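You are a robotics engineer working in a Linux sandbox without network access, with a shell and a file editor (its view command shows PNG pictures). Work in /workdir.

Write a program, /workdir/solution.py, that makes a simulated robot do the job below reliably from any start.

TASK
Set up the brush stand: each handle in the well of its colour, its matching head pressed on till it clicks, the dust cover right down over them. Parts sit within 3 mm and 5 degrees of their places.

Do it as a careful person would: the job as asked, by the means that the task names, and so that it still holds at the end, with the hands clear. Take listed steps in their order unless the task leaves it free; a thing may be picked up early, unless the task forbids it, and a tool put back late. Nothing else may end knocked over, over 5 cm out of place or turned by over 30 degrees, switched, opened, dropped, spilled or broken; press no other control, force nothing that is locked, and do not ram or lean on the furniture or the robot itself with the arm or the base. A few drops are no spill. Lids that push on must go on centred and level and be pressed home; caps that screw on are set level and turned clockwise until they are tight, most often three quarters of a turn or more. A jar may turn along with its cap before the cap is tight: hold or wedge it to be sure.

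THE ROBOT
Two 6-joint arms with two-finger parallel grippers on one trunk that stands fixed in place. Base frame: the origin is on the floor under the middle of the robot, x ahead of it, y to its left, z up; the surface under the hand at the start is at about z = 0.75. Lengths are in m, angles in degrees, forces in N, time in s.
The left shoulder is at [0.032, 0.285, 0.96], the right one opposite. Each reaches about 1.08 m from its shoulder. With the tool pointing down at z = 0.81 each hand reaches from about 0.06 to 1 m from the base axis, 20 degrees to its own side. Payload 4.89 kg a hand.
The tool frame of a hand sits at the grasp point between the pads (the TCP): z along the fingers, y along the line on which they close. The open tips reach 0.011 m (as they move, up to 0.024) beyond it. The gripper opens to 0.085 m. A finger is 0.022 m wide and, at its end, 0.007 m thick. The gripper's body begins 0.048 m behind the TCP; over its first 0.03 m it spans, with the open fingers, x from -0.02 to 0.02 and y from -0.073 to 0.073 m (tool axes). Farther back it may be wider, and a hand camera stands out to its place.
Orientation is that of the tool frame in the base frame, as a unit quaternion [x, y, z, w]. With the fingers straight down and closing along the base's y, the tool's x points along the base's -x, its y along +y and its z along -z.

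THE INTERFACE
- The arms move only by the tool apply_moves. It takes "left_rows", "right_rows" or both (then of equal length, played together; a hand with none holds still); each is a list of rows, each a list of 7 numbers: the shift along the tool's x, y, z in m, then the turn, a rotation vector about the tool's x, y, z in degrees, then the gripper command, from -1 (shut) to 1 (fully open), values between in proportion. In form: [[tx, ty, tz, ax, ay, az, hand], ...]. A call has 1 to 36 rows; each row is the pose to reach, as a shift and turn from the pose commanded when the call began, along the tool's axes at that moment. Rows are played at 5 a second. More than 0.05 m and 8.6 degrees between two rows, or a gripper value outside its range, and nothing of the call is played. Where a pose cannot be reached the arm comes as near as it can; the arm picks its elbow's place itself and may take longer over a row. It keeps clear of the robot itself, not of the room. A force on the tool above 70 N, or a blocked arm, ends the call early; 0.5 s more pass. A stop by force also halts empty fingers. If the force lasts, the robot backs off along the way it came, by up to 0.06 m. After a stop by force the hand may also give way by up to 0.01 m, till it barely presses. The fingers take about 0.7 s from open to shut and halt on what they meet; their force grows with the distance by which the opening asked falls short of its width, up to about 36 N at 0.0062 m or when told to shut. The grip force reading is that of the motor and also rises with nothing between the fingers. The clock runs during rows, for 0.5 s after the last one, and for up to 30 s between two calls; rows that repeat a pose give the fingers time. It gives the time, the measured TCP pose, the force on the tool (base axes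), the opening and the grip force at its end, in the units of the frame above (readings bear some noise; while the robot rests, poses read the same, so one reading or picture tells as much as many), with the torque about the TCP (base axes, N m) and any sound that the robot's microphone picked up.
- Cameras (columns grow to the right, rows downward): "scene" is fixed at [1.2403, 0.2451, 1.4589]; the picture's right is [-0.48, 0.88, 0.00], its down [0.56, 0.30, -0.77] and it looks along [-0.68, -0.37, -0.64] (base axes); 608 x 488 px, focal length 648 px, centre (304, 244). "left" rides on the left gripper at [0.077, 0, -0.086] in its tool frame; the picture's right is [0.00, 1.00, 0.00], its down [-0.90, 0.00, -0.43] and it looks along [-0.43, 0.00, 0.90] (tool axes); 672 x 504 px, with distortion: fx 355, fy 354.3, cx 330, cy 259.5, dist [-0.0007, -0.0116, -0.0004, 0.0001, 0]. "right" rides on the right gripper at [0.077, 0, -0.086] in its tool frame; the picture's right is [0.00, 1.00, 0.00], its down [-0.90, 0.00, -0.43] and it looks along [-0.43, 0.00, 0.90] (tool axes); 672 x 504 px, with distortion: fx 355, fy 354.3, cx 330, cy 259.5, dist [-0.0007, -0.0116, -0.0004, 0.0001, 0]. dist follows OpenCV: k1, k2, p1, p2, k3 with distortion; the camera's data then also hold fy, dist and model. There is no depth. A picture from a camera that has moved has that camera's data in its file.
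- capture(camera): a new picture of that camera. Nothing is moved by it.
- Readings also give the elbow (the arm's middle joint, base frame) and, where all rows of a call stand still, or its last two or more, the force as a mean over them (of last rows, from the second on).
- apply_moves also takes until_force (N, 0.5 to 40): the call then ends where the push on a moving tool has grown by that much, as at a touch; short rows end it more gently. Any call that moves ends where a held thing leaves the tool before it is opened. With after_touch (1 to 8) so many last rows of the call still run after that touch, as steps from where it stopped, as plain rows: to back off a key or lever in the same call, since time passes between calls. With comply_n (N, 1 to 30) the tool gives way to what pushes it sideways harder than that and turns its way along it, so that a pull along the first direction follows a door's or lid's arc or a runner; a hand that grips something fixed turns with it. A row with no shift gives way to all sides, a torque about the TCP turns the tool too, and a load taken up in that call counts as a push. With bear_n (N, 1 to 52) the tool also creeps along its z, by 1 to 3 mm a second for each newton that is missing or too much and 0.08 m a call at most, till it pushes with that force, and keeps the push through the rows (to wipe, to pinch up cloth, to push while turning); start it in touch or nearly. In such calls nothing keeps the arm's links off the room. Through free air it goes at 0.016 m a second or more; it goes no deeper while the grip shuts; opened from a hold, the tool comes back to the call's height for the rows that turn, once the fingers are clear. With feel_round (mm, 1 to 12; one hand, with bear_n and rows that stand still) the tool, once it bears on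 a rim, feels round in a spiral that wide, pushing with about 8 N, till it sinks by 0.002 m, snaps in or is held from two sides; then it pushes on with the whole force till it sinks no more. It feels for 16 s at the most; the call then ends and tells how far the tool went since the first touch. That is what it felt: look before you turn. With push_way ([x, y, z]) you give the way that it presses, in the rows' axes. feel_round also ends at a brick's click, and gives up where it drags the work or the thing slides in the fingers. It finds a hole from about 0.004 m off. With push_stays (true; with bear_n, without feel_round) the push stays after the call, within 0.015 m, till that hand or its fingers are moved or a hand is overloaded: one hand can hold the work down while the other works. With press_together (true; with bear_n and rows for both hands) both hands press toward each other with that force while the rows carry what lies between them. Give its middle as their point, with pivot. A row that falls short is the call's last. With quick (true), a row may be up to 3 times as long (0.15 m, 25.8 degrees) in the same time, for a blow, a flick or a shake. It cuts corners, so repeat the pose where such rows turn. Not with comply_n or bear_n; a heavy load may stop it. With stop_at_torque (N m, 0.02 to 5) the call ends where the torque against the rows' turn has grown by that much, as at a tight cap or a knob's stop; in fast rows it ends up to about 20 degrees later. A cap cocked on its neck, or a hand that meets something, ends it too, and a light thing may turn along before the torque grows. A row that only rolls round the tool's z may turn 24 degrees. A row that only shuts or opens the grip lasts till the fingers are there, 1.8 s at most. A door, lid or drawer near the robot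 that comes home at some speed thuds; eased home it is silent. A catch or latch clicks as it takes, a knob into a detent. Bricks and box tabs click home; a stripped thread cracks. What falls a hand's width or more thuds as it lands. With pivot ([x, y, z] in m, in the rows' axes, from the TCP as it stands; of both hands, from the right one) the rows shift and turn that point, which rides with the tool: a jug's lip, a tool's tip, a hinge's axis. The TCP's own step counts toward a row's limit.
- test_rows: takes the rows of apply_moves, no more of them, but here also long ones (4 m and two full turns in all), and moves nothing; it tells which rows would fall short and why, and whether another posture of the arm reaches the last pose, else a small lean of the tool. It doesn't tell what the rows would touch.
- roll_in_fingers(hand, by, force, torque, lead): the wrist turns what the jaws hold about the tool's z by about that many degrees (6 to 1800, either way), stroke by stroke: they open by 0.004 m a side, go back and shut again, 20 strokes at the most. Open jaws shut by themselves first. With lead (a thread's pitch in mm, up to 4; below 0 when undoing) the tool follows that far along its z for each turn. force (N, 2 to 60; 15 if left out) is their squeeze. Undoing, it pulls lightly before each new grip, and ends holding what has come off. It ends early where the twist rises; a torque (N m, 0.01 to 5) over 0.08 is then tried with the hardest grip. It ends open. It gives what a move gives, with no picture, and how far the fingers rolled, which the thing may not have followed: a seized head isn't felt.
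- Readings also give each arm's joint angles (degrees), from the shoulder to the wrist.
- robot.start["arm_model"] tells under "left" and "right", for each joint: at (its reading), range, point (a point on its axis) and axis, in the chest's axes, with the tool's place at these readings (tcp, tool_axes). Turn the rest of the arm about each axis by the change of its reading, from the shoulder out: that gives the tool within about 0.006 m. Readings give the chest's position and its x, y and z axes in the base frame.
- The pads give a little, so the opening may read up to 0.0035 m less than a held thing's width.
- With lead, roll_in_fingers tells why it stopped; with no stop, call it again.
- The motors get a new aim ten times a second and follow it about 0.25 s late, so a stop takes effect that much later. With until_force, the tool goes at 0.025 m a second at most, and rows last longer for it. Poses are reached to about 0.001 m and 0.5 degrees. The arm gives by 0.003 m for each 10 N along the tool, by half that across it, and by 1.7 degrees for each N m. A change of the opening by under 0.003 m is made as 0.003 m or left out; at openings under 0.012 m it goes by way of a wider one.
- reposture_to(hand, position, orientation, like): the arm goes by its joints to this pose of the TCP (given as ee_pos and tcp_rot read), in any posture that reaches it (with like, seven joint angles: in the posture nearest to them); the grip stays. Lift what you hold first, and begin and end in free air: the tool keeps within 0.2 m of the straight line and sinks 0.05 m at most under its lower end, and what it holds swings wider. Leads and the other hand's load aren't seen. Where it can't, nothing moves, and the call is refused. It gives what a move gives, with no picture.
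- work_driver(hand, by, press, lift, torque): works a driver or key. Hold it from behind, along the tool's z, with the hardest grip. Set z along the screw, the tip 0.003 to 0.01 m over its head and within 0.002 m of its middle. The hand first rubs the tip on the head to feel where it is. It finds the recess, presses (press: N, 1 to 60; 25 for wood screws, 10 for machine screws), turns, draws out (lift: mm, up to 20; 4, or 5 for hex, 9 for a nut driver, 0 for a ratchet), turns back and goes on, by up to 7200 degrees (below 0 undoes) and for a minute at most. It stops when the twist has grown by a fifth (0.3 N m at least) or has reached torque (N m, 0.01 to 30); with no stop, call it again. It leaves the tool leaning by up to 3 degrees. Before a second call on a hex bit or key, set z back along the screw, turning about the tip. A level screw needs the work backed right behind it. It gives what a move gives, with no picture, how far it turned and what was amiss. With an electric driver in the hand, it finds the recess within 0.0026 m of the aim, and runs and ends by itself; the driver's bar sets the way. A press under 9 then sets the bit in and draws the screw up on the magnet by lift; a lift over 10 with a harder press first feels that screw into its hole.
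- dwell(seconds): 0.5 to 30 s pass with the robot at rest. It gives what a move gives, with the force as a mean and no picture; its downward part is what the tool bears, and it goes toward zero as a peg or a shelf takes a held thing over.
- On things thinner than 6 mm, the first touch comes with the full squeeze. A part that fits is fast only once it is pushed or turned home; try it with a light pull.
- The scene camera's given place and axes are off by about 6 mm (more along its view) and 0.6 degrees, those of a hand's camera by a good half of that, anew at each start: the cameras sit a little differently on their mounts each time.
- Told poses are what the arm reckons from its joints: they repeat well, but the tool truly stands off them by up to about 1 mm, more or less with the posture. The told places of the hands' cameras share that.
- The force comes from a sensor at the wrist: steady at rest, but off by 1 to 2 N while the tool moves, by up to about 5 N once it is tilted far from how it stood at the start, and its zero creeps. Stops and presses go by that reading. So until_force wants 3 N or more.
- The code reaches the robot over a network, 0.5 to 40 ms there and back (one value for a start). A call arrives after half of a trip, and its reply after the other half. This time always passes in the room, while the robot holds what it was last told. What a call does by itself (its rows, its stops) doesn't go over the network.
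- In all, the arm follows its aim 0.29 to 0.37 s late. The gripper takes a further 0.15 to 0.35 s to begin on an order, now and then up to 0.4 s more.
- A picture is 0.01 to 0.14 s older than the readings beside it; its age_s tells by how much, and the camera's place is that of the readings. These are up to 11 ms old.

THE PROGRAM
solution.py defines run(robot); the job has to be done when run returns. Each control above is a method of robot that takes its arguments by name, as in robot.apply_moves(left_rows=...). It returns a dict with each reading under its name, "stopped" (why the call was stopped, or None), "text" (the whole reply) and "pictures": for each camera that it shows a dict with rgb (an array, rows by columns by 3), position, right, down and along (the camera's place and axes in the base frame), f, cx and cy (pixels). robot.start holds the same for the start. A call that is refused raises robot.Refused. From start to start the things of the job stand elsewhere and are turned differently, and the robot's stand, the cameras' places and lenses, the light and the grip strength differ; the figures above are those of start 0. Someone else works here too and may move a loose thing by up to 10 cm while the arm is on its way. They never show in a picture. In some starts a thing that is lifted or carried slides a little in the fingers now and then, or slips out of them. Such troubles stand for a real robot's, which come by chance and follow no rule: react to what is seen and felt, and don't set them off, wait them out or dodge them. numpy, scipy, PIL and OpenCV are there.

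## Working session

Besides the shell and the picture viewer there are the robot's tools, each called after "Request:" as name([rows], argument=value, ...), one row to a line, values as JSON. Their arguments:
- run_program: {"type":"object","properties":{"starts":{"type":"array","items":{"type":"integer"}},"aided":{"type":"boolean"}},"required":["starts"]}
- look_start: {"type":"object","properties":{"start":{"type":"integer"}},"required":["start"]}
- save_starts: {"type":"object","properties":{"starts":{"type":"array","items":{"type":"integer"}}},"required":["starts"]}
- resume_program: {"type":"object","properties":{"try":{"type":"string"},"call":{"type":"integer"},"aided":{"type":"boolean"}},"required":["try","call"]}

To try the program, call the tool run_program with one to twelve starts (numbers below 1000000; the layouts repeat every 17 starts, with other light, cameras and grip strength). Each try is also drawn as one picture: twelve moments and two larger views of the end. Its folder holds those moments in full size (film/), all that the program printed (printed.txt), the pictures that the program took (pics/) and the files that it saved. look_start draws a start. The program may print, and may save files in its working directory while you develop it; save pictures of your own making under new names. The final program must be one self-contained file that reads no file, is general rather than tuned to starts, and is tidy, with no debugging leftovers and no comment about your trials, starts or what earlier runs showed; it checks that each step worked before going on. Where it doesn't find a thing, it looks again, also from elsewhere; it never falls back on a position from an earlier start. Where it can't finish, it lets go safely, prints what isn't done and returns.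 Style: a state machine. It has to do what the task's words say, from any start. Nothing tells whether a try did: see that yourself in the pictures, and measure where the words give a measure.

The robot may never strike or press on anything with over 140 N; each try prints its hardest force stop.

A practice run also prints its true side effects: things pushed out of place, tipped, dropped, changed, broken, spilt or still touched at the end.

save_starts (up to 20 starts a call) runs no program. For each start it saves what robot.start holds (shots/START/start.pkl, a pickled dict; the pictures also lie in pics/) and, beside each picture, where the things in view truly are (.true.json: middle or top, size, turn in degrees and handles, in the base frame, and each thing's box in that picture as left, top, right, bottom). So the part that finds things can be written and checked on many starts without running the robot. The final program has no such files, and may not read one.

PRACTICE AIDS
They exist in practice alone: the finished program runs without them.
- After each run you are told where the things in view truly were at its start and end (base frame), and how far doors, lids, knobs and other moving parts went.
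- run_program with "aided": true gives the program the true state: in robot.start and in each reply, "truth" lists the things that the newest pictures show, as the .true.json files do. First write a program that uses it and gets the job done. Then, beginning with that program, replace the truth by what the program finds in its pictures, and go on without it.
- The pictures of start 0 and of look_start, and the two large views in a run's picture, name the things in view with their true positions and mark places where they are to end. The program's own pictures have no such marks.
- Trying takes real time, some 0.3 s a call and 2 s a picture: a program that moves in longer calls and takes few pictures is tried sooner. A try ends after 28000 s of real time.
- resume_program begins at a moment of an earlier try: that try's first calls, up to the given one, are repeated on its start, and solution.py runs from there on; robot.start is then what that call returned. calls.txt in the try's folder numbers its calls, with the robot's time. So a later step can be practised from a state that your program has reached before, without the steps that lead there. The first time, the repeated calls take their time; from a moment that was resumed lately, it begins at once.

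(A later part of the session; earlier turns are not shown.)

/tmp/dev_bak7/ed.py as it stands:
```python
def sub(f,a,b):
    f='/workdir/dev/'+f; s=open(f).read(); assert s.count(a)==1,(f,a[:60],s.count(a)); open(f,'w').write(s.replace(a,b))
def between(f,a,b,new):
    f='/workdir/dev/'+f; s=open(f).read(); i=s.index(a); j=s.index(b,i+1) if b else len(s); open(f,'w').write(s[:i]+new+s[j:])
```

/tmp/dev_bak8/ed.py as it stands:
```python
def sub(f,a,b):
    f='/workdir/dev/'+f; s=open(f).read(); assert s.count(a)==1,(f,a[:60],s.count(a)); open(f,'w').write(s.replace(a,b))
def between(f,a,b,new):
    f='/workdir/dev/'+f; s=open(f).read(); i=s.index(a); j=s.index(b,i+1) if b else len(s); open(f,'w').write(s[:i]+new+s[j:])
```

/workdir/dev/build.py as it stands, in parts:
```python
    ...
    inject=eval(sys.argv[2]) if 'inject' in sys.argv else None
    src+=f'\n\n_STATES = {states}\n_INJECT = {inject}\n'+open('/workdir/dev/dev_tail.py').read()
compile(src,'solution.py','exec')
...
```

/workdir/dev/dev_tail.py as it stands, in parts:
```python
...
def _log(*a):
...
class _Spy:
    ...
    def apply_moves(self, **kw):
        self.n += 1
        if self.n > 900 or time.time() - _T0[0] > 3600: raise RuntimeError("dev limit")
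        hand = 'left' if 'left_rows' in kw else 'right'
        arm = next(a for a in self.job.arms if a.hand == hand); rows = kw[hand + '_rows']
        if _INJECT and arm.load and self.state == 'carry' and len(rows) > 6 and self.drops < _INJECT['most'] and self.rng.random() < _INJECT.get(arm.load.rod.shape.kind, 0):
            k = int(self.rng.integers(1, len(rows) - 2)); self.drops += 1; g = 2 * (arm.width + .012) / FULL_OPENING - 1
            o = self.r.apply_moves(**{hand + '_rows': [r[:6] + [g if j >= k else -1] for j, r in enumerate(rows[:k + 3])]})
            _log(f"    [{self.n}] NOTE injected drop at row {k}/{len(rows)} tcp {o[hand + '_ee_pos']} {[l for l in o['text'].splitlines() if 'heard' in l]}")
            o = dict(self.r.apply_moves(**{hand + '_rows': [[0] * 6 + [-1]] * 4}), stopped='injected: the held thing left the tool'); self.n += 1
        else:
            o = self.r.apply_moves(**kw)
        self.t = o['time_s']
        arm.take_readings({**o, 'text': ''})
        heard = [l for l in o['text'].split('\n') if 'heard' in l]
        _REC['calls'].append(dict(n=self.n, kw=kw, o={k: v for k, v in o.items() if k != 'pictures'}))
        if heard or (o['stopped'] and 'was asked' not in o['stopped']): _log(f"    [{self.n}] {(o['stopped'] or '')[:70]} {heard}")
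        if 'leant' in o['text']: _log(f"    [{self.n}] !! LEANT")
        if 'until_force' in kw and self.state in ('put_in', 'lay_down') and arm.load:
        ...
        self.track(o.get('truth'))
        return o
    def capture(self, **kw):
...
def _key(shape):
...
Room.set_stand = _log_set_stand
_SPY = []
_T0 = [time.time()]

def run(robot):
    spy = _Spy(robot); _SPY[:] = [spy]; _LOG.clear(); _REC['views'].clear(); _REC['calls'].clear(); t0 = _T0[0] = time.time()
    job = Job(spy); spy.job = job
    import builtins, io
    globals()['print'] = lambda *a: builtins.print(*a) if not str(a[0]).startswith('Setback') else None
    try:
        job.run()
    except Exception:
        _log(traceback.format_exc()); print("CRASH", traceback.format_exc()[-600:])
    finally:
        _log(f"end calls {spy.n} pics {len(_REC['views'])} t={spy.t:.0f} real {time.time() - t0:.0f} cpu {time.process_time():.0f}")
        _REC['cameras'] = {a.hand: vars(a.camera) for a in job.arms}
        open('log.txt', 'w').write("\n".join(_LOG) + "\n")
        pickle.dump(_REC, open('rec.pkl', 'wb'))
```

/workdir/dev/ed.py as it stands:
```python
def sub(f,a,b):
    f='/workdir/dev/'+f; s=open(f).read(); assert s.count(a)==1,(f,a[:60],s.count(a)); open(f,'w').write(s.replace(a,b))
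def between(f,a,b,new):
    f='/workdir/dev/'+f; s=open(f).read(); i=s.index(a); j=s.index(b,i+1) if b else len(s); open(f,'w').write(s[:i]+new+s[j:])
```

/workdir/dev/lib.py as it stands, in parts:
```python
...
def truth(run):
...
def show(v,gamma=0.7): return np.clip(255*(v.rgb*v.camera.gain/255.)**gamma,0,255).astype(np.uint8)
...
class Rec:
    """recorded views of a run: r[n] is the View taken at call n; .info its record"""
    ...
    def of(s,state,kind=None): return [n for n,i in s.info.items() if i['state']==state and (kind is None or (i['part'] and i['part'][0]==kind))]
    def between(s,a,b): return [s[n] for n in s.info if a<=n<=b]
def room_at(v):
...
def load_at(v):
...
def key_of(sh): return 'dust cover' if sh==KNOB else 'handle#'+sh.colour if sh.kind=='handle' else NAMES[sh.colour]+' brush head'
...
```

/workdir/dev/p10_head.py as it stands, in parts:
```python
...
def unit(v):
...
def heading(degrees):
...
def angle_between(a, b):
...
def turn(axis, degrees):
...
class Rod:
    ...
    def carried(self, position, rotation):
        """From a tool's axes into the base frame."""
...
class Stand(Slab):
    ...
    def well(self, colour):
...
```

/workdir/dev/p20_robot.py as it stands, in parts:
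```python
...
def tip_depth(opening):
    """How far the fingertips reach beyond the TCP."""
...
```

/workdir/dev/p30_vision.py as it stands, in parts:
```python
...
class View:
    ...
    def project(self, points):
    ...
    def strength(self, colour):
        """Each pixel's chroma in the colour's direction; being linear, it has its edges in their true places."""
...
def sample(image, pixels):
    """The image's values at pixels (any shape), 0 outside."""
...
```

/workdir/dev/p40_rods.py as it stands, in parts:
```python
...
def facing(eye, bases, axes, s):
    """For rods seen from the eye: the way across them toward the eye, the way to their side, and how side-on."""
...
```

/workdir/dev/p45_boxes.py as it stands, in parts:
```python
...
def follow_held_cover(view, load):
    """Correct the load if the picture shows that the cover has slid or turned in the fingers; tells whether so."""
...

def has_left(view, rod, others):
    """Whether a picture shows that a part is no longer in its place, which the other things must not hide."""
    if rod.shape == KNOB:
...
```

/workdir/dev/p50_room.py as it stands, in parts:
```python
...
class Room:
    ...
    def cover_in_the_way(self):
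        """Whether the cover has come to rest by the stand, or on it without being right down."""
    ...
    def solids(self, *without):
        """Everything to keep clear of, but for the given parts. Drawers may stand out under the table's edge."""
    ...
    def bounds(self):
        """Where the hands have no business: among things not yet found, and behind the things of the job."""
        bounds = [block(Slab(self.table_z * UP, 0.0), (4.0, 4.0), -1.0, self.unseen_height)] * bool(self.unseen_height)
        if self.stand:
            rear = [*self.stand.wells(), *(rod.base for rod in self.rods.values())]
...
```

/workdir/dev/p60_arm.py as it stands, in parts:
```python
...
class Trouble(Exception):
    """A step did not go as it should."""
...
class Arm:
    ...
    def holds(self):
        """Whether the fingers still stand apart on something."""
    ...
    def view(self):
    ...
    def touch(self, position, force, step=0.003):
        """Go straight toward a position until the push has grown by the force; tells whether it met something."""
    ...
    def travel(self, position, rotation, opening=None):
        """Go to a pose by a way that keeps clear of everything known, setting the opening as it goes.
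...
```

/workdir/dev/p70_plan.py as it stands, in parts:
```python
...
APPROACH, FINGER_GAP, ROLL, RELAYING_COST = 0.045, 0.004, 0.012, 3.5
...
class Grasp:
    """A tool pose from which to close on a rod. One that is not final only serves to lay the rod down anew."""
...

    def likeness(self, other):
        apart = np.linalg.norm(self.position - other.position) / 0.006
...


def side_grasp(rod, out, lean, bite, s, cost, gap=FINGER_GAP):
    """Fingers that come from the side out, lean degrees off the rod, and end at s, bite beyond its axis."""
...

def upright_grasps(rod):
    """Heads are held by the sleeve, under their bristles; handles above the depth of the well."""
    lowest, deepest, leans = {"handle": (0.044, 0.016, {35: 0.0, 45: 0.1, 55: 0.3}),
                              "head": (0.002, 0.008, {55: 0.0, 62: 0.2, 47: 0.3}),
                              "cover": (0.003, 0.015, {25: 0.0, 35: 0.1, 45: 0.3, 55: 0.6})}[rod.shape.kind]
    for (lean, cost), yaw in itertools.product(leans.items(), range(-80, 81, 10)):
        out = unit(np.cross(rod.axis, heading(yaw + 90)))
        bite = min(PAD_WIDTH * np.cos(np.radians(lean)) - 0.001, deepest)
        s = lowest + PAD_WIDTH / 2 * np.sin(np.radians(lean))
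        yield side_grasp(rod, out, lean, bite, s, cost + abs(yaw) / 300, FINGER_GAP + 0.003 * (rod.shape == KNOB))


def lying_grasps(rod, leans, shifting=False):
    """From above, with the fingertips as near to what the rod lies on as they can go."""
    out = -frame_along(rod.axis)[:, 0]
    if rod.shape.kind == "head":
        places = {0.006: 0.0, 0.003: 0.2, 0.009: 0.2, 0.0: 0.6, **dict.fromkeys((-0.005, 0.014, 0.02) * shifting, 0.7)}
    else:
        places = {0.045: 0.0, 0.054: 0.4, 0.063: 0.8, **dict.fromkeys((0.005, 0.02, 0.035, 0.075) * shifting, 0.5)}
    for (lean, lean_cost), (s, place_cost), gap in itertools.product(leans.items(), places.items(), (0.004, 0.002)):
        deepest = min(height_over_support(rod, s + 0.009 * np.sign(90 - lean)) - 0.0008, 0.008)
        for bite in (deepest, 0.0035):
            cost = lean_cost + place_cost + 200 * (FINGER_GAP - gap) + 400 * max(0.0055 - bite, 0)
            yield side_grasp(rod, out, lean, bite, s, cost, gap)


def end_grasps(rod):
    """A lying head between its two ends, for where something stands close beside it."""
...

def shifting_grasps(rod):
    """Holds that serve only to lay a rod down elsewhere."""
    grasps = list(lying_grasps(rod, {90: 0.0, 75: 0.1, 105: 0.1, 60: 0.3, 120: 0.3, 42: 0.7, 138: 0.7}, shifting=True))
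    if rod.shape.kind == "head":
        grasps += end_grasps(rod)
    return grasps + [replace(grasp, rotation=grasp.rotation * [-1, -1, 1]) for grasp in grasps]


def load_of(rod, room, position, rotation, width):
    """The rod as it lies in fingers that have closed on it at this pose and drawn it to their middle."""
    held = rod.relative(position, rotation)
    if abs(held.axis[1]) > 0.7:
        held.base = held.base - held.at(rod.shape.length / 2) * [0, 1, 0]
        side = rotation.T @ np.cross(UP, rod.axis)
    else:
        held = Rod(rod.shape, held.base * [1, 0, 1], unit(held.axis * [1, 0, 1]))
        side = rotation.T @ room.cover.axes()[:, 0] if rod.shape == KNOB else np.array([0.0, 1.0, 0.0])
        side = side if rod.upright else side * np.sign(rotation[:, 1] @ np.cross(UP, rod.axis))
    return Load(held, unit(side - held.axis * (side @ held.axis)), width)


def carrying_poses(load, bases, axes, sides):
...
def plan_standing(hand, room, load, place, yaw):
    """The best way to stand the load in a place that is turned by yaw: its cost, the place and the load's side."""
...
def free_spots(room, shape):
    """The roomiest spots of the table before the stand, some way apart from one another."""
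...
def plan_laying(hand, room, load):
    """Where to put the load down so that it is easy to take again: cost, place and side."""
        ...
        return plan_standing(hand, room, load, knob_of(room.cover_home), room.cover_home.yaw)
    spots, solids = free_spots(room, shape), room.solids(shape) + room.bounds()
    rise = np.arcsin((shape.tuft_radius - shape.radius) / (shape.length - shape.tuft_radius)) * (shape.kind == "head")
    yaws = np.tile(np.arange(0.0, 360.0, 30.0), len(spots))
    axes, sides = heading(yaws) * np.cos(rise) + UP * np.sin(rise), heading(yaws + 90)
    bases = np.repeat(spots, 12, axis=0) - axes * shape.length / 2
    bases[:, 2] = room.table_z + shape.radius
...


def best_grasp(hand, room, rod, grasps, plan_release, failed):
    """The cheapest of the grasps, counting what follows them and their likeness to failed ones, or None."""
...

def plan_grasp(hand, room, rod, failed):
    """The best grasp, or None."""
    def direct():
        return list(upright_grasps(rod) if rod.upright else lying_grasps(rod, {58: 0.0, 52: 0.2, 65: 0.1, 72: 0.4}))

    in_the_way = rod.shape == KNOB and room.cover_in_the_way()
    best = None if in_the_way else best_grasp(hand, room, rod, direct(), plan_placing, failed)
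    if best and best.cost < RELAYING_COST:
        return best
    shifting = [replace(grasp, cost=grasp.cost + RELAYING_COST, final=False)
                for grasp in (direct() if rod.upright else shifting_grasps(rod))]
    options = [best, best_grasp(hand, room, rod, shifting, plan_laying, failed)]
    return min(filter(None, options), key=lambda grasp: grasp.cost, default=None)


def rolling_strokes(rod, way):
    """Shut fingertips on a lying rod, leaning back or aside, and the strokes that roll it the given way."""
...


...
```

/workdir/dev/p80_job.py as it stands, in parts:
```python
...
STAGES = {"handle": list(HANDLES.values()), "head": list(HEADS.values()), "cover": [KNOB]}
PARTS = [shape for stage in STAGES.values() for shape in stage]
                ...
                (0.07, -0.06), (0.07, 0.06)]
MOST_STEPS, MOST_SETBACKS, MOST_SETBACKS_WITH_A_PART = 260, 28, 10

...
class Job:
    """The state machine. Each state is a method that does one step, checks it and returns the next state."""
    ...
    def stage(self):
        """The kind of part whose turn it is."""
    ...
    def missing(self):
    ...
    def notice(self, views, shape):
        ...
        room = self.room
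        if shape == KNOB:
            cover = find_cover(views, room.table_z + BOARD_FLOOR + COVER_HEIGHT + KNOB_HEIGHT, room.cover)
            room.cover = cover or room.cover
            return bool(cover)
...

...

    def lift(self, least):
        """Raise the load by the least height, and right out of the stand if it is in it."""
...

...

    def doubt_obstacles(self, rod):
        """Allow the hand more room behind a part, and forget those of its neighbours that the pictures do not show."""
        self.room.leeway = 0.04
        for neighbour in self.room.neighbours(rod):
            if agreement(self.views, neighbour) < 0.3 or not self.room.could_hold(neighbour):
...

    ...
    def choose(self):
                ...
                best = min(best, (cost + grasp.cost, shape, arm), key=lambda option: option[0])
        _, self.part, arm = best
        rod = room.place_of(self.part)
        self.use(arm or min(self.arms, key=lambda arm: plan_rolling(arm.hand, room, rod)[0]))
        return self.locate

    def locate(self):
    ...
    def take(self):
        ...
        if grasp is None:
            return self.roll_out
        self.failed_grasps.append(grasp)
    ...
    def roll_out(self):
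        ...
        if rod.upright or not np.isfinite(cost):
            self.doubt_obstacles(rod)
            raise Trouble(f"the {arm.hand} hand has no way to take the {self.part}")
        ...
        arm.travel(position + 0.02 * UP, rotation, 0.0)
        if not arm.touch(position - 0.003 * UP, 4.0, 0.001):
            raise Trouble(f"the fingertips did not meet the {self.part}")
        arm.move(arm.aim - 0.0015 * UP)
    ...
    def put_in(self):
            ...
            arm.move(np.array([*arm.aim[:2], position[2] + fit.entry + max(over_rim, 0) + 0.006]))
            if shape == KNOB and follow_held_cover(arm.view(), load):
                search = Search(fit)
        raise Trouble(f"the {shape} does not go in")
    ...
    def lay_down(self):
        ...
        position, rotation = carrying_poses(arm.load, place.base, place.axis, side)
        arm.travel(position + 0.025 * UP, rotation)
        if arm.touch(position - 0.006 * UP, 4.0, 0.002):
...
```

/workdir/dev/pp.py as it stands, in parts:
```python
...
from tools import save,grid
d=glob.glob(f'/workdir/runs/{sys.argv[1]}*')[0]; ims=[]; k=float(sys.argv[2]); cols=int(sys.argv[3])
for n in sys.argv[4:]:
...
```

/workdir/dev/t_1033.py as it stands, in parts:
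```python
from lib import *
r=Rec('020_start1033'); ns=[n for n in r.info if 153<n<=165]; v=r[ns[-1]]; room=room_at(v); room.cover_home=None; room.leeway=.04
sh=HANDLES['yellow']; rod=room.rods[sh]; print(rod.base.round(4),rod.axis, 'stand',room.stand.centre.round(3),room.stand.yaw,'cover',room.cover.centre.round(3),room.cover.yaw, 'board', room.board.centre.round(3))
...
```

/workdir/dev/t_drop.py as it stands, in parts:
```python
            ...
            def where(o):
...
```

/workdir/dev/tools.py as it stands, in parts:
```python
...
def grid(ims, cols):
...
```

View /workdir/view/a.png

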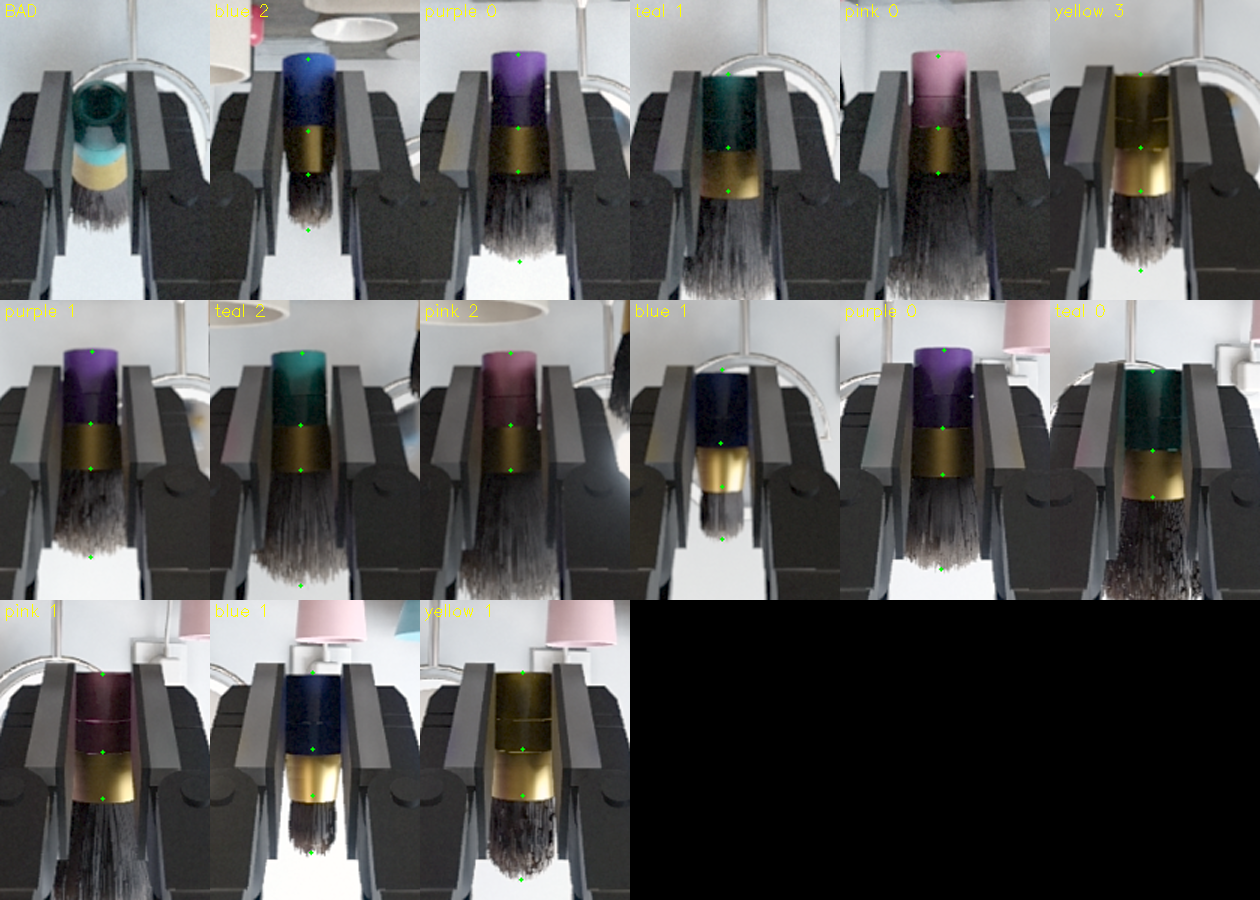

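```bash
cd /workdir/dev; grep -c "touch 32.0" ../runs/0*/log.txt | grep -v ":0" ; python3 - <<'E'
from ed import *
sub('p45_boxes.py','''def has_left(view''','''def held_head(view, rod):
    """Where the picture shows a head between the fingers, in which it may have swung or slid from the given place.

    It is in shadow there, so only the purity of its colours is used: that tells the rims of its sleeve and ferrule."""
    shape, value = rod.shape, view.hsv()[2] + 0.04
    own, gold = view.strength(shape.colour) / value, view.strength("gold") / value
    tilts, slides = (grid.ravel() for grid in np.meshgrid(np.arange(-70, 71, 5.0), np.arange(-0.01, 0.0101, 0.0005)))
    axes = Rot.from_rotvec(np.outer(tilts, view.rotation[:, 1]), degrees=True).apply(rod.axis)[:, None]
    bases = rod.at(shape.body_end / 2 + slides)[:, None] - shape.body_end / 2 * axes
    angles, scores = np.radians(np.linspace(-60, 60, 13))[:, None], -np.abs(tilts) / 1000
    for s, radius, image in [(0.0, shape.radius, -own), (shape.body_end, shape.radius, own - gold),
                             (shape.gold_end, shape.gold_radius, gold)]:
        toward, side, _ = facing(view.eye, bases, axes, s)
        far_side = (dot(view.eye - bases, axes) < 0) & (s == 0)
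        rim = bases + s * axes + radius * (np.cos(angles) * np.where(far_side, -toward, toward) + np.sin(angles) * side)
        before, after = (sample(image, view.project(rim + step * rod.axis)) for step in (-0.0006, 0.0006))
        scores = scores + (before - after).mean(axis=1)
    best = np.argmax(scores)
    return Rod(shape, bases[best, 0], axes[best, 0])


def has_left(view''')
E
cat > t_held2.py <<'E'
from lib import *
import json
rows=[]
for d in sorted(glob.glob('/workdir/runs/01[3-8]_*')+glob.glob('/workdir/runs/02[02]_*')):
    try: r=Rec(d.split('/')[-1])
    except Exception: continue
    for n in r.of('carry','head'):
        if not r.info[n]['load']: continue
        v=r[n]; L=load_at(v); rod=L.rod.carried(v.position,v.rotation); sh=rod.shape; t=v.info['truth'].get(key_of(sh))
        if not t or angle_between(rod.axis,UP)>5: continue
        m=held_head(v,rod); ts=(t['centre']-rod.at(sh.length/2))
        out=[]
        for a in (-40,40):
            ax=turn(v.rotation[:,1],a)@rod.axis; w=held_head(v,Rod(sh,rod.at(.009)-.009*ax,ax)); out.append(angle_between(w.axis,rod.axis))
        rows.append((angle_between(m.axis,rod.axis),t['tilt'],(m.at(.009)-rod.at(.009))[2]*1000,ts[2]*1000,*out,np.hypot(*ts[:2])*1000,d.split('/')[-1],n,sh.colour))
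A=np.array([x[:7] for x in rows]); print(len(A),'tilt est pct',np.percentile(A[:,0],[50,90,99,100]),'slide err',np.percentile(np.abs(A[:,2]-A[:,3]),[50,90,100]),'reverse',np.percentile(A[:,4:6],[50,90,99,100],axis=0).T)
for x in rows:
    if x[0]>12 or x[1]>6 or abs(x[3])>2 or abs(x[2])>2.5 or x[6]>3: print(np.array(x[:7]).round(1),*x[7:])
r=Rec('022_start3004'); n=[n for n in r.of('carry','head') if r.info[n]['part'][1]=='teal'][0]; v=r[n]; rod=load_at(v).rod.carried(v.position,v.rotation)
v.rgb=np.array(Image.open('/workdir/runs/021_start3004/pics/229_right.png').convert('RGB')); m=held_head(v,rod); print('BAD',angle_between(m.axis,rod.axis),m.axis)
E
python3 t_held2.py
```

```text
../runs/011_start3/log.txt:8
183 tilt est pct [ 5. 10. 20. 25.] slide err [ 0.48  1.32 19.99] reverse [[10.  15.  25.  25. ]
 [ 5.  10.  20.9 30. ]]
[15.   4.   0.  -0.2 15.  25.   0.3] 014_start13 218 blue
[20.   4.   0.5 -0.8 25.  20.   1.3] 014_start16 242 blue
[15.   1.   2.5  0.9 20.  10.   0.9] 014_start4 181 teal
[15.   2.   1.   0.2 20.  15.   0.5] 015_start23 335 blue
[15.   2.   1.5  0.1 20.  15.   0.5] 016_start23 221 blue
[15.   1.   2.5  0.8 20.  10.   1.3] 016_start307 153 purple
[  0.  179.    0.  -17.8   0.    0.    1. ] 016_start307 213 yellow
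[ 25.  178.    1.5 -18.5  25.   30.    1.6] 016_start307 242 yellow
[  0.  179.   -0.5 -18.5   0.   15.    1.6] 016_start307 271 yellow
[  5.  178.   -0.5 -18.2   5.    5.    1.6] 016_start307 301 yellow
[15.   0.   2.  -0.2 20.  10.   0.4] 017_start1002 177 teal
[15.   1.   1.5 -0.  20.  15.   0.6] 017_start1002 215 blue
[20.   8.   1.5  0.9 20.  20.   1.3] 017_start1005 143 blue
[15.   1.   1.  -1.  15.  15.   2.2] 017_start1010 299 teal
[20.   1.   2.  -0.5 25.  20.   1.1] 018_start1014 396 pink
[20.   1.   2.   0.2 15.  15.   1.4] 020_start1031 168 teal
[15.   0.   1.  -0.2 15.  10.   1.4] 022_start3003 162 teal
[15.   1.   1.5  0.3 20.  15.   0.5] 022_start3004 207 teal
BAD 55.00000000000001 [0.82 0.   0.57]
```

```bash
cd /workdir/dev; python3 - <<'E'
from ed import *
sub('p45_boxes.py','''        scores = scores + (before - after).mean(axis=1)
    best = np.argmax(scores)
''','''        contrast = (before - after).mean(axis=1).reshape(41, -1)
        scores = scores + np.maximum(contrast, 0.95 * cv2.dilate(contrast, np.ones((5, 1)))).ravel()
    best = np.argmax(scores)
''')
E
python3 t_held2.py
```

```text
183 tilt est pct [ 0. 10. 15. 25.] slide err [ 0.39  1.08 18.  ] reverse [[ 5.  10.  15.9 25. ]
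 [ 5.  10.  10.  20. ]]
[15.   0.   0.5 -0.1 15.   5.   0.5] 014_start4 220 yellow
[25.   1.   1.  -0.2 25.   5.   0.9] 015_start100 447 yellow
[  5.  179.    0.  -17.8   5.    0.    1. ] 016_start307 213 yellow
[  0.  178.   -1.  -18.5   0.    0.    1.6] 016_start307 242 yellow
[  0.  179.   -0.5 -18.5   0.    5.    1.6] 016_start307 271 yellow
[  0.  178.   -0.5 -18.2   0.    0.    1.6] 016_start307 301 yellow
[15.   0.   0.5  0.5  0.  20.   0.7] 017_start1003 159 yellow
[ 5.   8.  -0.5  0.9  5.   5.   1.3] 017_start1005 143 blue
[15.   0.   1.  -0.2 15.   5.   1.4] 022_start3003 162 teal
BAD 50.0 [0.77 0.   0.64]
```

```bash
cd /workdir
cat > solution.py <<'E'
import numpy as np
from scipy.spatial.transform import Rotation as Rot
def run(robot):
    s = robot.start
    print({k: s[k] for k in ('right_ee_pos', 'right_force', 'right_gripper_width', 'stopped')}, Rot.from_quat(s['right_tcp_rot']).as_matrix().round(2).tolist())
    for k in range(4):
        o = robot.apply_moves(right_rows=[[*(Rot.from_quat(s['right_tcp_rot']).inv().apply([0, 0, -0.001])), 0, 0, 0, -1]] * 3)
        print(o['right_ee_pos'], o['right_force'])
    o = robot.capture(camera='right')
    print([(t['centre'], t.get('tilt'), t.get('yaw')) for t in o['truth'] if t['name'] == 'brush handle' and t['centre'][2] < .78])
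E
```

```text
(no output)
```

Request:
resume_program(try="021_start3010", call=144, aided=true)

```text
start 3010: the program ran to its end; ended at 295 s after 5 calls; force stops 0; side effects: bs pink handle is still touched; picture: runs/025_start3010/film.png
truly, at the start (base frame, m): brush stand middle [0.895, -0.106, 0.771], turned 98.0 degrees; brush handle middle [0.776, 0.181, 0.801], turned 89.0 degrees; brush handle middle [0.779, 0.307, 0.801], turned 89.0 degrees; brush handle middle [0.775, 0.139, 0.801], turned 89.0 degrees; brush handle middle [0.777, 0.223, 0.801], turned 89.0 degrees; brush handle middle [0.778, 0.265, 0.801], turned 89.0 degrees; dust cover middle [0.867, 0.221, 0.843], turned 89.0 degrees; powder brush head middle [0.793, -0.223, 0.788], turned 90.0 degrees; blusher brush head middle [0.793, -0.349, 0.785], turned 90.0 degrees; contour brush head middle [0.793, -0.265, 0.782], turned 90.0 degrees; blending brush head middle [0.709, -0.191, 0.757], turned -11.0 degrees; shader brush head middle [0.753, -0.289, 0.757], turned -165.0 degrees; brush head board middle [0.793, -0.265, 0.758], turned -90.0 degrees; handle board middle [0.827, 0.222, 0.765], turned -91.0 degrees; eyebrow pencil cap middle [0.855, -0.573, 0.755], turned 54.0 degrees; pencil drawer middle [0.75, -0.559, 0.691], slid to 0.068 (shut 0.0, open 0.19)
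truly, at the end (base frame, m): brush stand middle [0.895, -0.106, 0.771], turned 98.0 degrees; brush handle middle [0.87, 0.067, 0.756], turned 40.0 degrees; brush handle middle [0.9, -0.144, 0.805], turned 57.0 degrees; brush handle middle [0.894, -0.106, 0.805], turned 87.0 degrees; brush handle middle [0.89, -0.068, 0.805], turned 71.0 degrees; brush handle middle [0.884, -0.031, 0.805], turned 87.0 degrees; dust cover middle [0.867, 0.221, 0.843], turned 89.0 degrees; powder brush head middle [0.793, -0.223, 0.788], turned 90.0 degrees; blusher brush head middle [0.793, -0.349, 0.785], turned 90.0 degrees; contour brush head middle [0.793, -0.265, 0.782], turned 90.0 degrees; blending brush head middle [0.709, -0.191, 0.757], turned -11.0 degrees; shader brush head middle [0.753, -0.289, 0.757], turned -165.0 degrees; handle board middle [0.827, 0.222, 0.765], turned -91.0 degrees; swatch tile middle [1.045, 0.02, 0.757], turned -86.0 degrees; vanity tray middle [1.045, 0.02, 0.761], turned -90.0 degrees; brush pot middle [1.015, -0.175, 0.798], turned -90.0 degrees
truly, parts that move: pencil drawer slides from 0 (shut) to 190 (open) mm: 68 at the start, 68 to 68 on the way, 68 at the end; top desk drawer slides from 0 (shut) to 343 (open) mm: 0 at the start, 0 to 0 on the way, 0 at the end
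{'right_ee_pos': [0.8617, 0.0651, 0.7857], 'right_force': [-1.9, -0.1, 4.1], 'right_gripper_width': 0.0, 'stopped': None} [[-0.7, -0.64, 0.31], [-0.58, 0.77, 0.26], [-0.41, 0.0, -0.91]]
[0.8617, 0.0651, 0.7857] [-2.3, -0.3, 5.8]
[0.8617, 0.0651, 0.7857] [-2.4, -0.5, 5.6]
[0.8617, 0.0651, 0.7857] [-3.0, -0.6, 7.6]
[0.8617, 0.0651, 0.7857] [-3.2, -0.9, 8.7]
[([0.87, 0.067, 0.756], 90, 40.0)]
```

```bash
cd /workdir/dev; python3 - <<'E'
from ed import *
between('p45_boxes.py','def held_head','def has_left','''def swing_in_fingers(view, rod):
    """By how many degrees the picture shows a held head to have swung away from the given place.

    It is in shadow there, so only the purity of its colours is used, which tells the rims of sleeve and ferrule."""
    shape, value = rod.shape, view.hsv()[2] + 0.04
    own, gold = view.strength(shape.colour) / value, view.strength("gold") / value
    swings, slides = np.arange(-70, 71, 5.0), np.arange(-0.01, 0.0101, 0.0005)
    axes = Rot.from_rotvec(np.outer(swings, view.rotation[:, 1]), degrees=True).apply(rod.axis)[:, None]
    bases = rod.at(shape.body_end / 2 + slides)[:, None, None] - shape.body_end / 2 * axes
    angles, scores = np.radians(np.linspace(-60, 60, 13))[:, None], -np.abs(swings) / 1000
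    for s, radius, image in [(0.0, shape.radius, -own), (shape.body_end, shape.radius, own - gold),
                             (shape.gold_end, shape.gold_radius, gold)]:
        toward, side, _ = facing(view.eye, bases, axes, s)
        toward = np.where((s == 0) & (dot(view.eye - bases, axes) < 0), -toward, toward)
        rim = bases + s * axes + radius * (np.cos(angles) * toward + np.sin(angles) * side)
        before, after = (sample(image, view.project(rim + step * rod.axis)) for step in (-0.0006, 0.0006))
        contrast = (before - after).mean(axis=-1)
        scores = scores + np.maximum(contrast, 0.95 * cv2.dilate(contrast, np.ones((5, 1))))
    return abs(swings[np.argmax(scores.max(axis=0))])


''')
sub('p80_job.py','''    def lift(self, least):''','''    def check_hold(self, view):
        """See how the load sits in the fingers; tells whether its place in them had to be corrected."""
        load = self.arm.load
        if self.part.kind == "head" and swing_in_fingers(view, load.rod.carried(view.position, view.rotation)) > 28:
            raise Trouble(f"the {self.part} has swung round in the fingers")
        return self.part == KNOB and follow_held_cover(view, load)

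    def lift(self, least):''')
sub('p80_job.py','''        if shape == KNOB:
            follow_held_cover(view, arm.load)
''','''        self.check_hold(view)
''')
sub('p80_job.py','''            if shape == KNOB and follow_held_cover(arm.view(), load):
''','''            if self.check_hold(arm.view()):
''')
sub('p80_job.py','arm.touch(position - 0.003 * UP, 4.0, 0.001):\n            raise Trouble(f"the fingertips','arm.touch(position - 0.007 * UP, 4.0, 0.001):\n            raise Trouble(f"the fingertips')
sub('p80_job.py','arm.travel(position + 0.025 * UP, rotation)','arm.travel(position + 0.04 * UP, rotation)')
sub('p80_job.py','''        _, self.part, arm = best
''','''        _, self.part, arm = best
        if arm is None and not room.leeway:
            room.leeway = LEEWAY
            return self.choose
''')
sub('p80_job.py','''        """Allow the hand more room behind a part, and forget those of its neighbours that the pictures do not show."""
        self.room.leeway = 0.04
''','''        """Forget those of a part's neighbours that the pictures do not show."""
''')
sub('p80_job.py','def doubt_obstacles','def doubt_neighbours'); sub('p80_job.py','self.doubt_obstacles','self.doubt_neighbours')
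sub('p80_job.py','''MOST_STEPS, MOST''','''LEEWAY = 0.04
MOST_STEPS, MOST''')
sub('p50_room.py','''        """Where the hands have no business: among things not yet found, and behind the things of the job."""''',
'''        """Where the hands have no business: among things not yet found, and behind the things of the job.

        The leeway lets them go a little farther behind, for a part that cannot be reached otherwise."""''')
between('p70_plan.py','def upright_grasps','def lying_grasps','''def upright_grasps(rod):
    """Heads are held by the sleeve, under their bristles; handles above the depth of the well."""
    lowest, bites, leans = {"handle": (0.044, (0.016,), {35: 0.0, 45: 0.1, 55: 0.3}),
                            "head": (0.002, (0.008, 0.005), {55: 0.0, 62: 0.2, 47: 0.3}),
                            "cover": (0.003, (0.015,), {25: 0.0, 35: 0.1, 45: 0.3, 55: 0.6})}[rod.shape.kind]
    for (lean, cost), yaw, deepest in itertools.product(leans.items(), range(-80, 81, 10), bites):
        out = unit(np.cross(rod.axis, heading(yaw + 90)))
        bite = min(PAD_WIDTH * np.cos(np.radians(lean)) - 0.001, deepest)
        s = lowest + PAD_WIDTH / 2 * np.sin(np.radians(lean))
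        yield side_grasp(rod, out, lean, bite, s, cost + abs(yaw) / 300 + 400 * (bites[0] - deepest),
                         FINGER_GAP + 0.003 * (rod.shape == KNOB))


def tuft_grasps(rod):
    """A standing head from above, by its bristles."""
    shape = rod.shape
    for lean, yaw, aside in itertools.product((0, 15, 30), range(-150, 151, 15), (0.0, -0.005, 0.005)):
        out, bite = unit(np.cross(rod.axis, heading(yaw + 90))), PAD_WIDTH / 2 * np.cos(np.radians(lean)) + aside
        grasp = side_grasp(rod, out, lean, bite, shape.length - shape.tuft_radius - 0.009, 1 + 100 * abs(aside))
        yield replace(grasp, width=2 * shape.tuft_radius)


''')
between('p70_plan.py','def shifting_grasps','def load_of','''def shifting_grasps(rod):
    """Holds that serve only to put a part down elsewhere."""
    if rod.upright:
        return [*upright_grasps(rod), *(tuft_grasps(rod) if rod.shape.kind == "head" else ())]
    grasps = list(lying_grasps(rod, {90: 0.0, 75: 0.1, 105: 0.1, 60: 0.3, 120: 0.3, 42: 0.7, 138: 0.7}, shifting=True))
    if rod.shape.kind == "head":
        grasps += end_grasps(rod)
    return grasps + [grasp.reversed() for grasp in grasps]


def skew_grasps(rod):
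    """Holds aslant across a lying rod, which swings into line as the fingers close."""
    for grasp, skew in itertools.product(lying_grasps(rod, {90: 0.0, 65: 0.2, 115: 0.2}, True), (-35, -18, 18, 35)):
        if grasp.gap == FINGER_GAP:
            tips, swing = grasp.position + tip_depth(grasp.width) * grasp.rotation[:, 2], turn(UP, skew)
            grasp = Grasp(tips + swing @ (grasp.position - tips), swing @ grasp.rotation, grasp.width,
                          grasp.cost + abs(skew) / 25, 0.002 + abs(skew) / 3500)
            yield from (grasp, grasp.reversed())


''')
sub('p70_plan.py','''    def likeness(self, other):''','''    def reversed(self):
        """The same hold with the camera on the other side."""
        return replace(self, rotation=self.rotation * [-1, -1, 1])

    def likeness(self, other):''')
between('p70_plan.py','def plan_grasp','def rolling_strokes','''def plan_grasp(hand, room, rod, failed):
    """The best grasp, or None."""
    def to_lay_down(grasps):
        grasps = [replace(grasp, cost=grasp.cost + RELAYING_COST, final=False) for grasp in grasps]
        return best_grasp(hand, room, rod, grasps, plan_laying, failed)

    direct = upright_grasps(rod) if rod.upright else lying_grasps(rod, {58: 0.0, 52: 0.2, 65: 0.1, 72: 0.4})
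    in_the_way = rod.shape == KNOB and room.cover_in_the_way()
    best = None if in_the_way else best_grasp(hand, room, rod, list(direct), plan_placing, failed)
    if best and best.cost < RELAYING_COST:
        return best
    best = min(filter(None, [best, to_lay_down(shifting_grasps(rod))]), key=lambda grasp: grasp.cost, default=None)
    return best if best or rod.upright else to_lay_down(skew_grasps(rod))


''')
sub('p70_plan.py','''    spots, solids = free_spots(room, shape), room.solids(shape) + room.bounds()
''','''    spots, solids = free_spots(room, shape), room.solids(shape) + room.bounds()
    if shape.kind == "head" and abs(load.rod.axis[2]) > 0.85:
        return min((plan_standing(hand, room, load, Rod(shape, spot - shape.radius * UP, UP), 90.0) for spot in spots),
                   key=lambda option: option[0])
''')
# harness
sub('dev_tail.py',"and self.drops < _INJECT['most'] and self.rng.random() < _INJECT.get(arm.load.rod.shape.kind, 0):\n","and self.drops < _INJECT['most'] and self.rng.random() < _INJECT.get(arm.load.rod.shape.kind, 0) and arm.load.rod.shape not in _DROPPED:\n            _DROPPED.append(arm.load.rod.shape)\n")
sub('dev_tail.py',"if self.n > 900 or time.time() - _T0[0] > 3600","if self.n > 1600 or time.time() - _T0[0] > 5000")
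sub('dev_tail.py','''_SPY = []
''','''_SPY = []
_DROPPED = []
def _each_run(self):
    spy, room, state = self.robot, self.room, self.overview
    def abandon(shape, why):
        _log(f"[{spy.n}] ABANDON {shape}: {why}")
        for s in {shape, HEADS[shape.colour]}:
            if s in PARTS: PARTS.remove(s); STAGES[s.kind].remove(s)
        t = spy.truth.get(_key(shape))
        if t and t['centre'][2] < .7: room.rods.pop(shape, None)
        self.hints = []; room.leeway = 0.0
    PARTS[:] = [*HANDLES.values(), *HEADS.values(), KNOB]; STAGES.update(handle=list(HANDLES.values()), head=list(HEADS.values()))
    for _ in range(520):
        try: state = state()
        except (Trouble, self.robot.Refused):
            self.setbacks[self.part] += 1; state = self.recover
        if state is None or self.stage() == 'cover' and not self.arm.load and not _INJECT.get('cover') and self.inspected_for == 'cover': return
        for s in list(PARTS):
            t = spy.truth.get(_key(s))
            if s in PARTS and s != KNOB and t and t['centre'][2] < .7 and state in (self.recover, self.survey) and not self.arm.load: abandon(s, 'floor')
        if self.setbacks[self.part] > 8:
            if self.arm.load and self.arm.holds(): return
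            if self.part == KNOB or self.part is None: return
            lost = self.missing() or [self.part]
            if KNOB in lost: return
            self.setbacks[self.part] = 0
            for s in lost: abandon(s, 'setbacks')
            state = self.recover
if _INJECT and _INJECT.get('each'): Job.run = _each_run
''')
sub('dev_tail.py',"_LOG.clear();","_LOG.clear(); _DROPPED.clear();")
E
cat build.py; sed -i 's/room.cover_home=None; room.leeway=.04/room.cover_home=None/' t_1033.py
cat > t_cases.py <<'E'
from lib import *
r=Rec('022_start3004'); v=r[[n for n in r.info if n>250][0]]; room=room_at(v); sh=HEADS['yellow']
for hand in MIRROR:
    t0=time.time(); g=plan_grasp(hand,room,room.rods[sh],[]); print(hand,g and (round(g.cost,2),g.final,g.width,g.rotation[:,2]),time.time()-t0)
g=best_grasp('right',room,room.rods[sh],list(tuft_grasps(room.rods[sh])),plan_laying,[]); print('tuft',g and (g.cost,g.rotation[:,2]))
L=load_of(room.rods[sh],room,g.position,g.rotation,g.width); c,place,side=plan_laying('right',room,L); print(c,place.base); room.rods[sh]=place; g=plan_grasp('right',room,place,[]); print(g.cost,g.final)
r=Rec('022_start3010'); v=r[r.of('inspect')[0]]; room=room_at(v); sh=HANDLES['pink']; room.seated.pop(sh)
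ax=heading(-40); room.rods[sh]=Rod(sh,np.array([.87,.068,.7564])-.0435*ax,ax)
for room.leeway in (0,.04):
  for hand in MIRROR:
    t0=time.time(); g=plan_grasp(hand,room,room.rods[sh],[]); print(hand,g and (round(g.cost,2),g.final,g.gap,g.rotation[:,2]),time.time()-t0)
E
python3 t_cases.py
cat > t_held2.py <<'E'
from lib import *
A=[]
for d in sorted(glob.glob('/workdir/runs/01[3-8]_*')+glob.glob('/workdir/runs/02[02-9]_*')):
    try: r=Rec(d.split('/')[-1])
    except Exception: continue
    for n in r.of('carry','head')+r.of('put_in','head'):
        if not r.info[n]['load']: continue
        v=r[n]; rod=load_at(v).rod.carried(v.position,v.rotation); t=v.info['truth'].get(key_of(rod.shape))
        if t and angle_between(rod.axis,UP)<5: A.append((swing_in_fingers(v,rod),t['tilt'],d[-14:],n))
print(len(A),sorted(A)[-6:])
r=Rec('022_start3004'); n=[n for n in r.of('carry','head') if r.info[n]['part'][1]=='teal'][0]; v=r[n]; rod=load_at(v).rod.carried(v.position,v.rotation)
v.rgb=np.array(Image.open('/workdir/runs/021_start3004/pics/229_right.png').convert('RGB')); print('BAD',swing_in_fingers(v,rod))
E
python3 t_held2.py
```

```text
import glob, re, sys
src=''.join(open(f).read() for f in sorted(glob.glob('/workdir/dev/p[0-9][0-9]_*.py')))
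if 'final' not in sys.argv:
    job=src[src.index('# ------------------------------------------------------------ states'):src.index('def run(robot)')]
    states=[n for n,a in re.findall(r'^    def (\w+)\((self)\):',job,re.M)]
    inject=eval(sys.argv[2]) if 'inject' in sys.argv else None
    src+=f'\n\n_STATES = {states}\n_INJECT = {inject}\n'+open('/workdir/dev/dev_tail.py').read()
compile(src,'solution.py','exec')
open('/workdir/solution.py','w').write(src); print(len(src.splitlines()),'lines')
right (np.float64(1.82), True, 0.014, array([ 0.82,  0.  , -0.57])) 0.1747453212738037
left (np.float64(1.82), True, 0.014, array([ 0.82,  0.  , -0.57])) 0.1260545253753662
tuft (np.float64(1.0), array([ 0.26,  0.  , -0.97]))
0.0 [0.83 0.05 0.75]
0.009436406174704075 True
right (np.float64(7.08), False, 0.012, array([-0.11,  0.41, -0.91])) 0.46187567710876465
left None 0.4696817398071289
right (np.float64(7.08), False, 0.012, array([-0.11,  0.41, -0.91])) 0.411602258682251
left (np.float64(5.77), False, 0.004, array([-0.,  0., -1.])) 0.45909619331359863
183 [(np.float64(10.0), 2, 'ns/015_start23', 272), (np.float64(10.0), 4, '/017_start1010', 205), (np.float64(15.0), 0, '/017_start1003', 159), (np.float64(15.0), 0, '/022_start3003', 162), (np.float64(15.0), 0, 'uns/014_start4', 220), (np.float64(25.0), 1, 's/015_start100', 447)]
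BAD 50.0
```

```bash
cd /workdir/dev; python3 build.py inject "dict(each=True,most=99,handle=1,head=1)"; cat > drops.py <<'E'
"""drops.py RUN: one line per dropped part"""
import sys,glob,re
from collections import Counter
tot=Counter()
for d in sorted(glob.glob(f'/workdir/runs/{sys.argv[1]}*')):
    L=open(d+'/log.txt').read().splitlines(); parts={}; cur=None; ab={}; other=[]
    for l in L:
        m=re.match(r'\[(\d+)\] t=\d+ (\w+) (\w+ (?:handle|head|cover))? ?(\w)$',l)
        if m:
            cur=m[3]
            if cur in parts and m[2] in('take','roll_out','lay_down','put_in'): parts[cur].append({'take':'T','roll_out':'R','lay_down':'L','put_in':'P'}[m[2]])
            n=m[1]
        elif 'injected drop' in l or ('left the tool' in l and cur not in parts): parts[cur]=[f'@{n}']
        elif (m:=re.match(r'\[(\d+)\] ABANDON (.*): (.*)',l)): ab[m[2]]=m[3]
        elif '!!' in l and 'slipped' not in l:
            msg=re.sub(r'.*!! (Trouble: )?','',l); msg=msg.replace(f'the {cur}','it').replace('the fingers ','f ')[:44]
            (parts[cur] if cur in parts else other).append(f'<{msg}>')
        elif 'Traceback' in l: other.append('CRASH')
    print(d[-9:],L[-1][:40],*other)
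    for p,s in parts.items():
        out=ab.get(p,'ok' if 'P' in s else '?'); tot[p.split()[1],out]+=1
        if out!='ok' or len(s)>5 or any('<' in x for x in s): print('   ',p,out.upper(),''.join(s)[:230])
    for p in ab:
        if p not in parts: print('   ',p,'not dropped but',ab[p])
print(sorted(tot.items()))
E
```

```text
2374 lines
```

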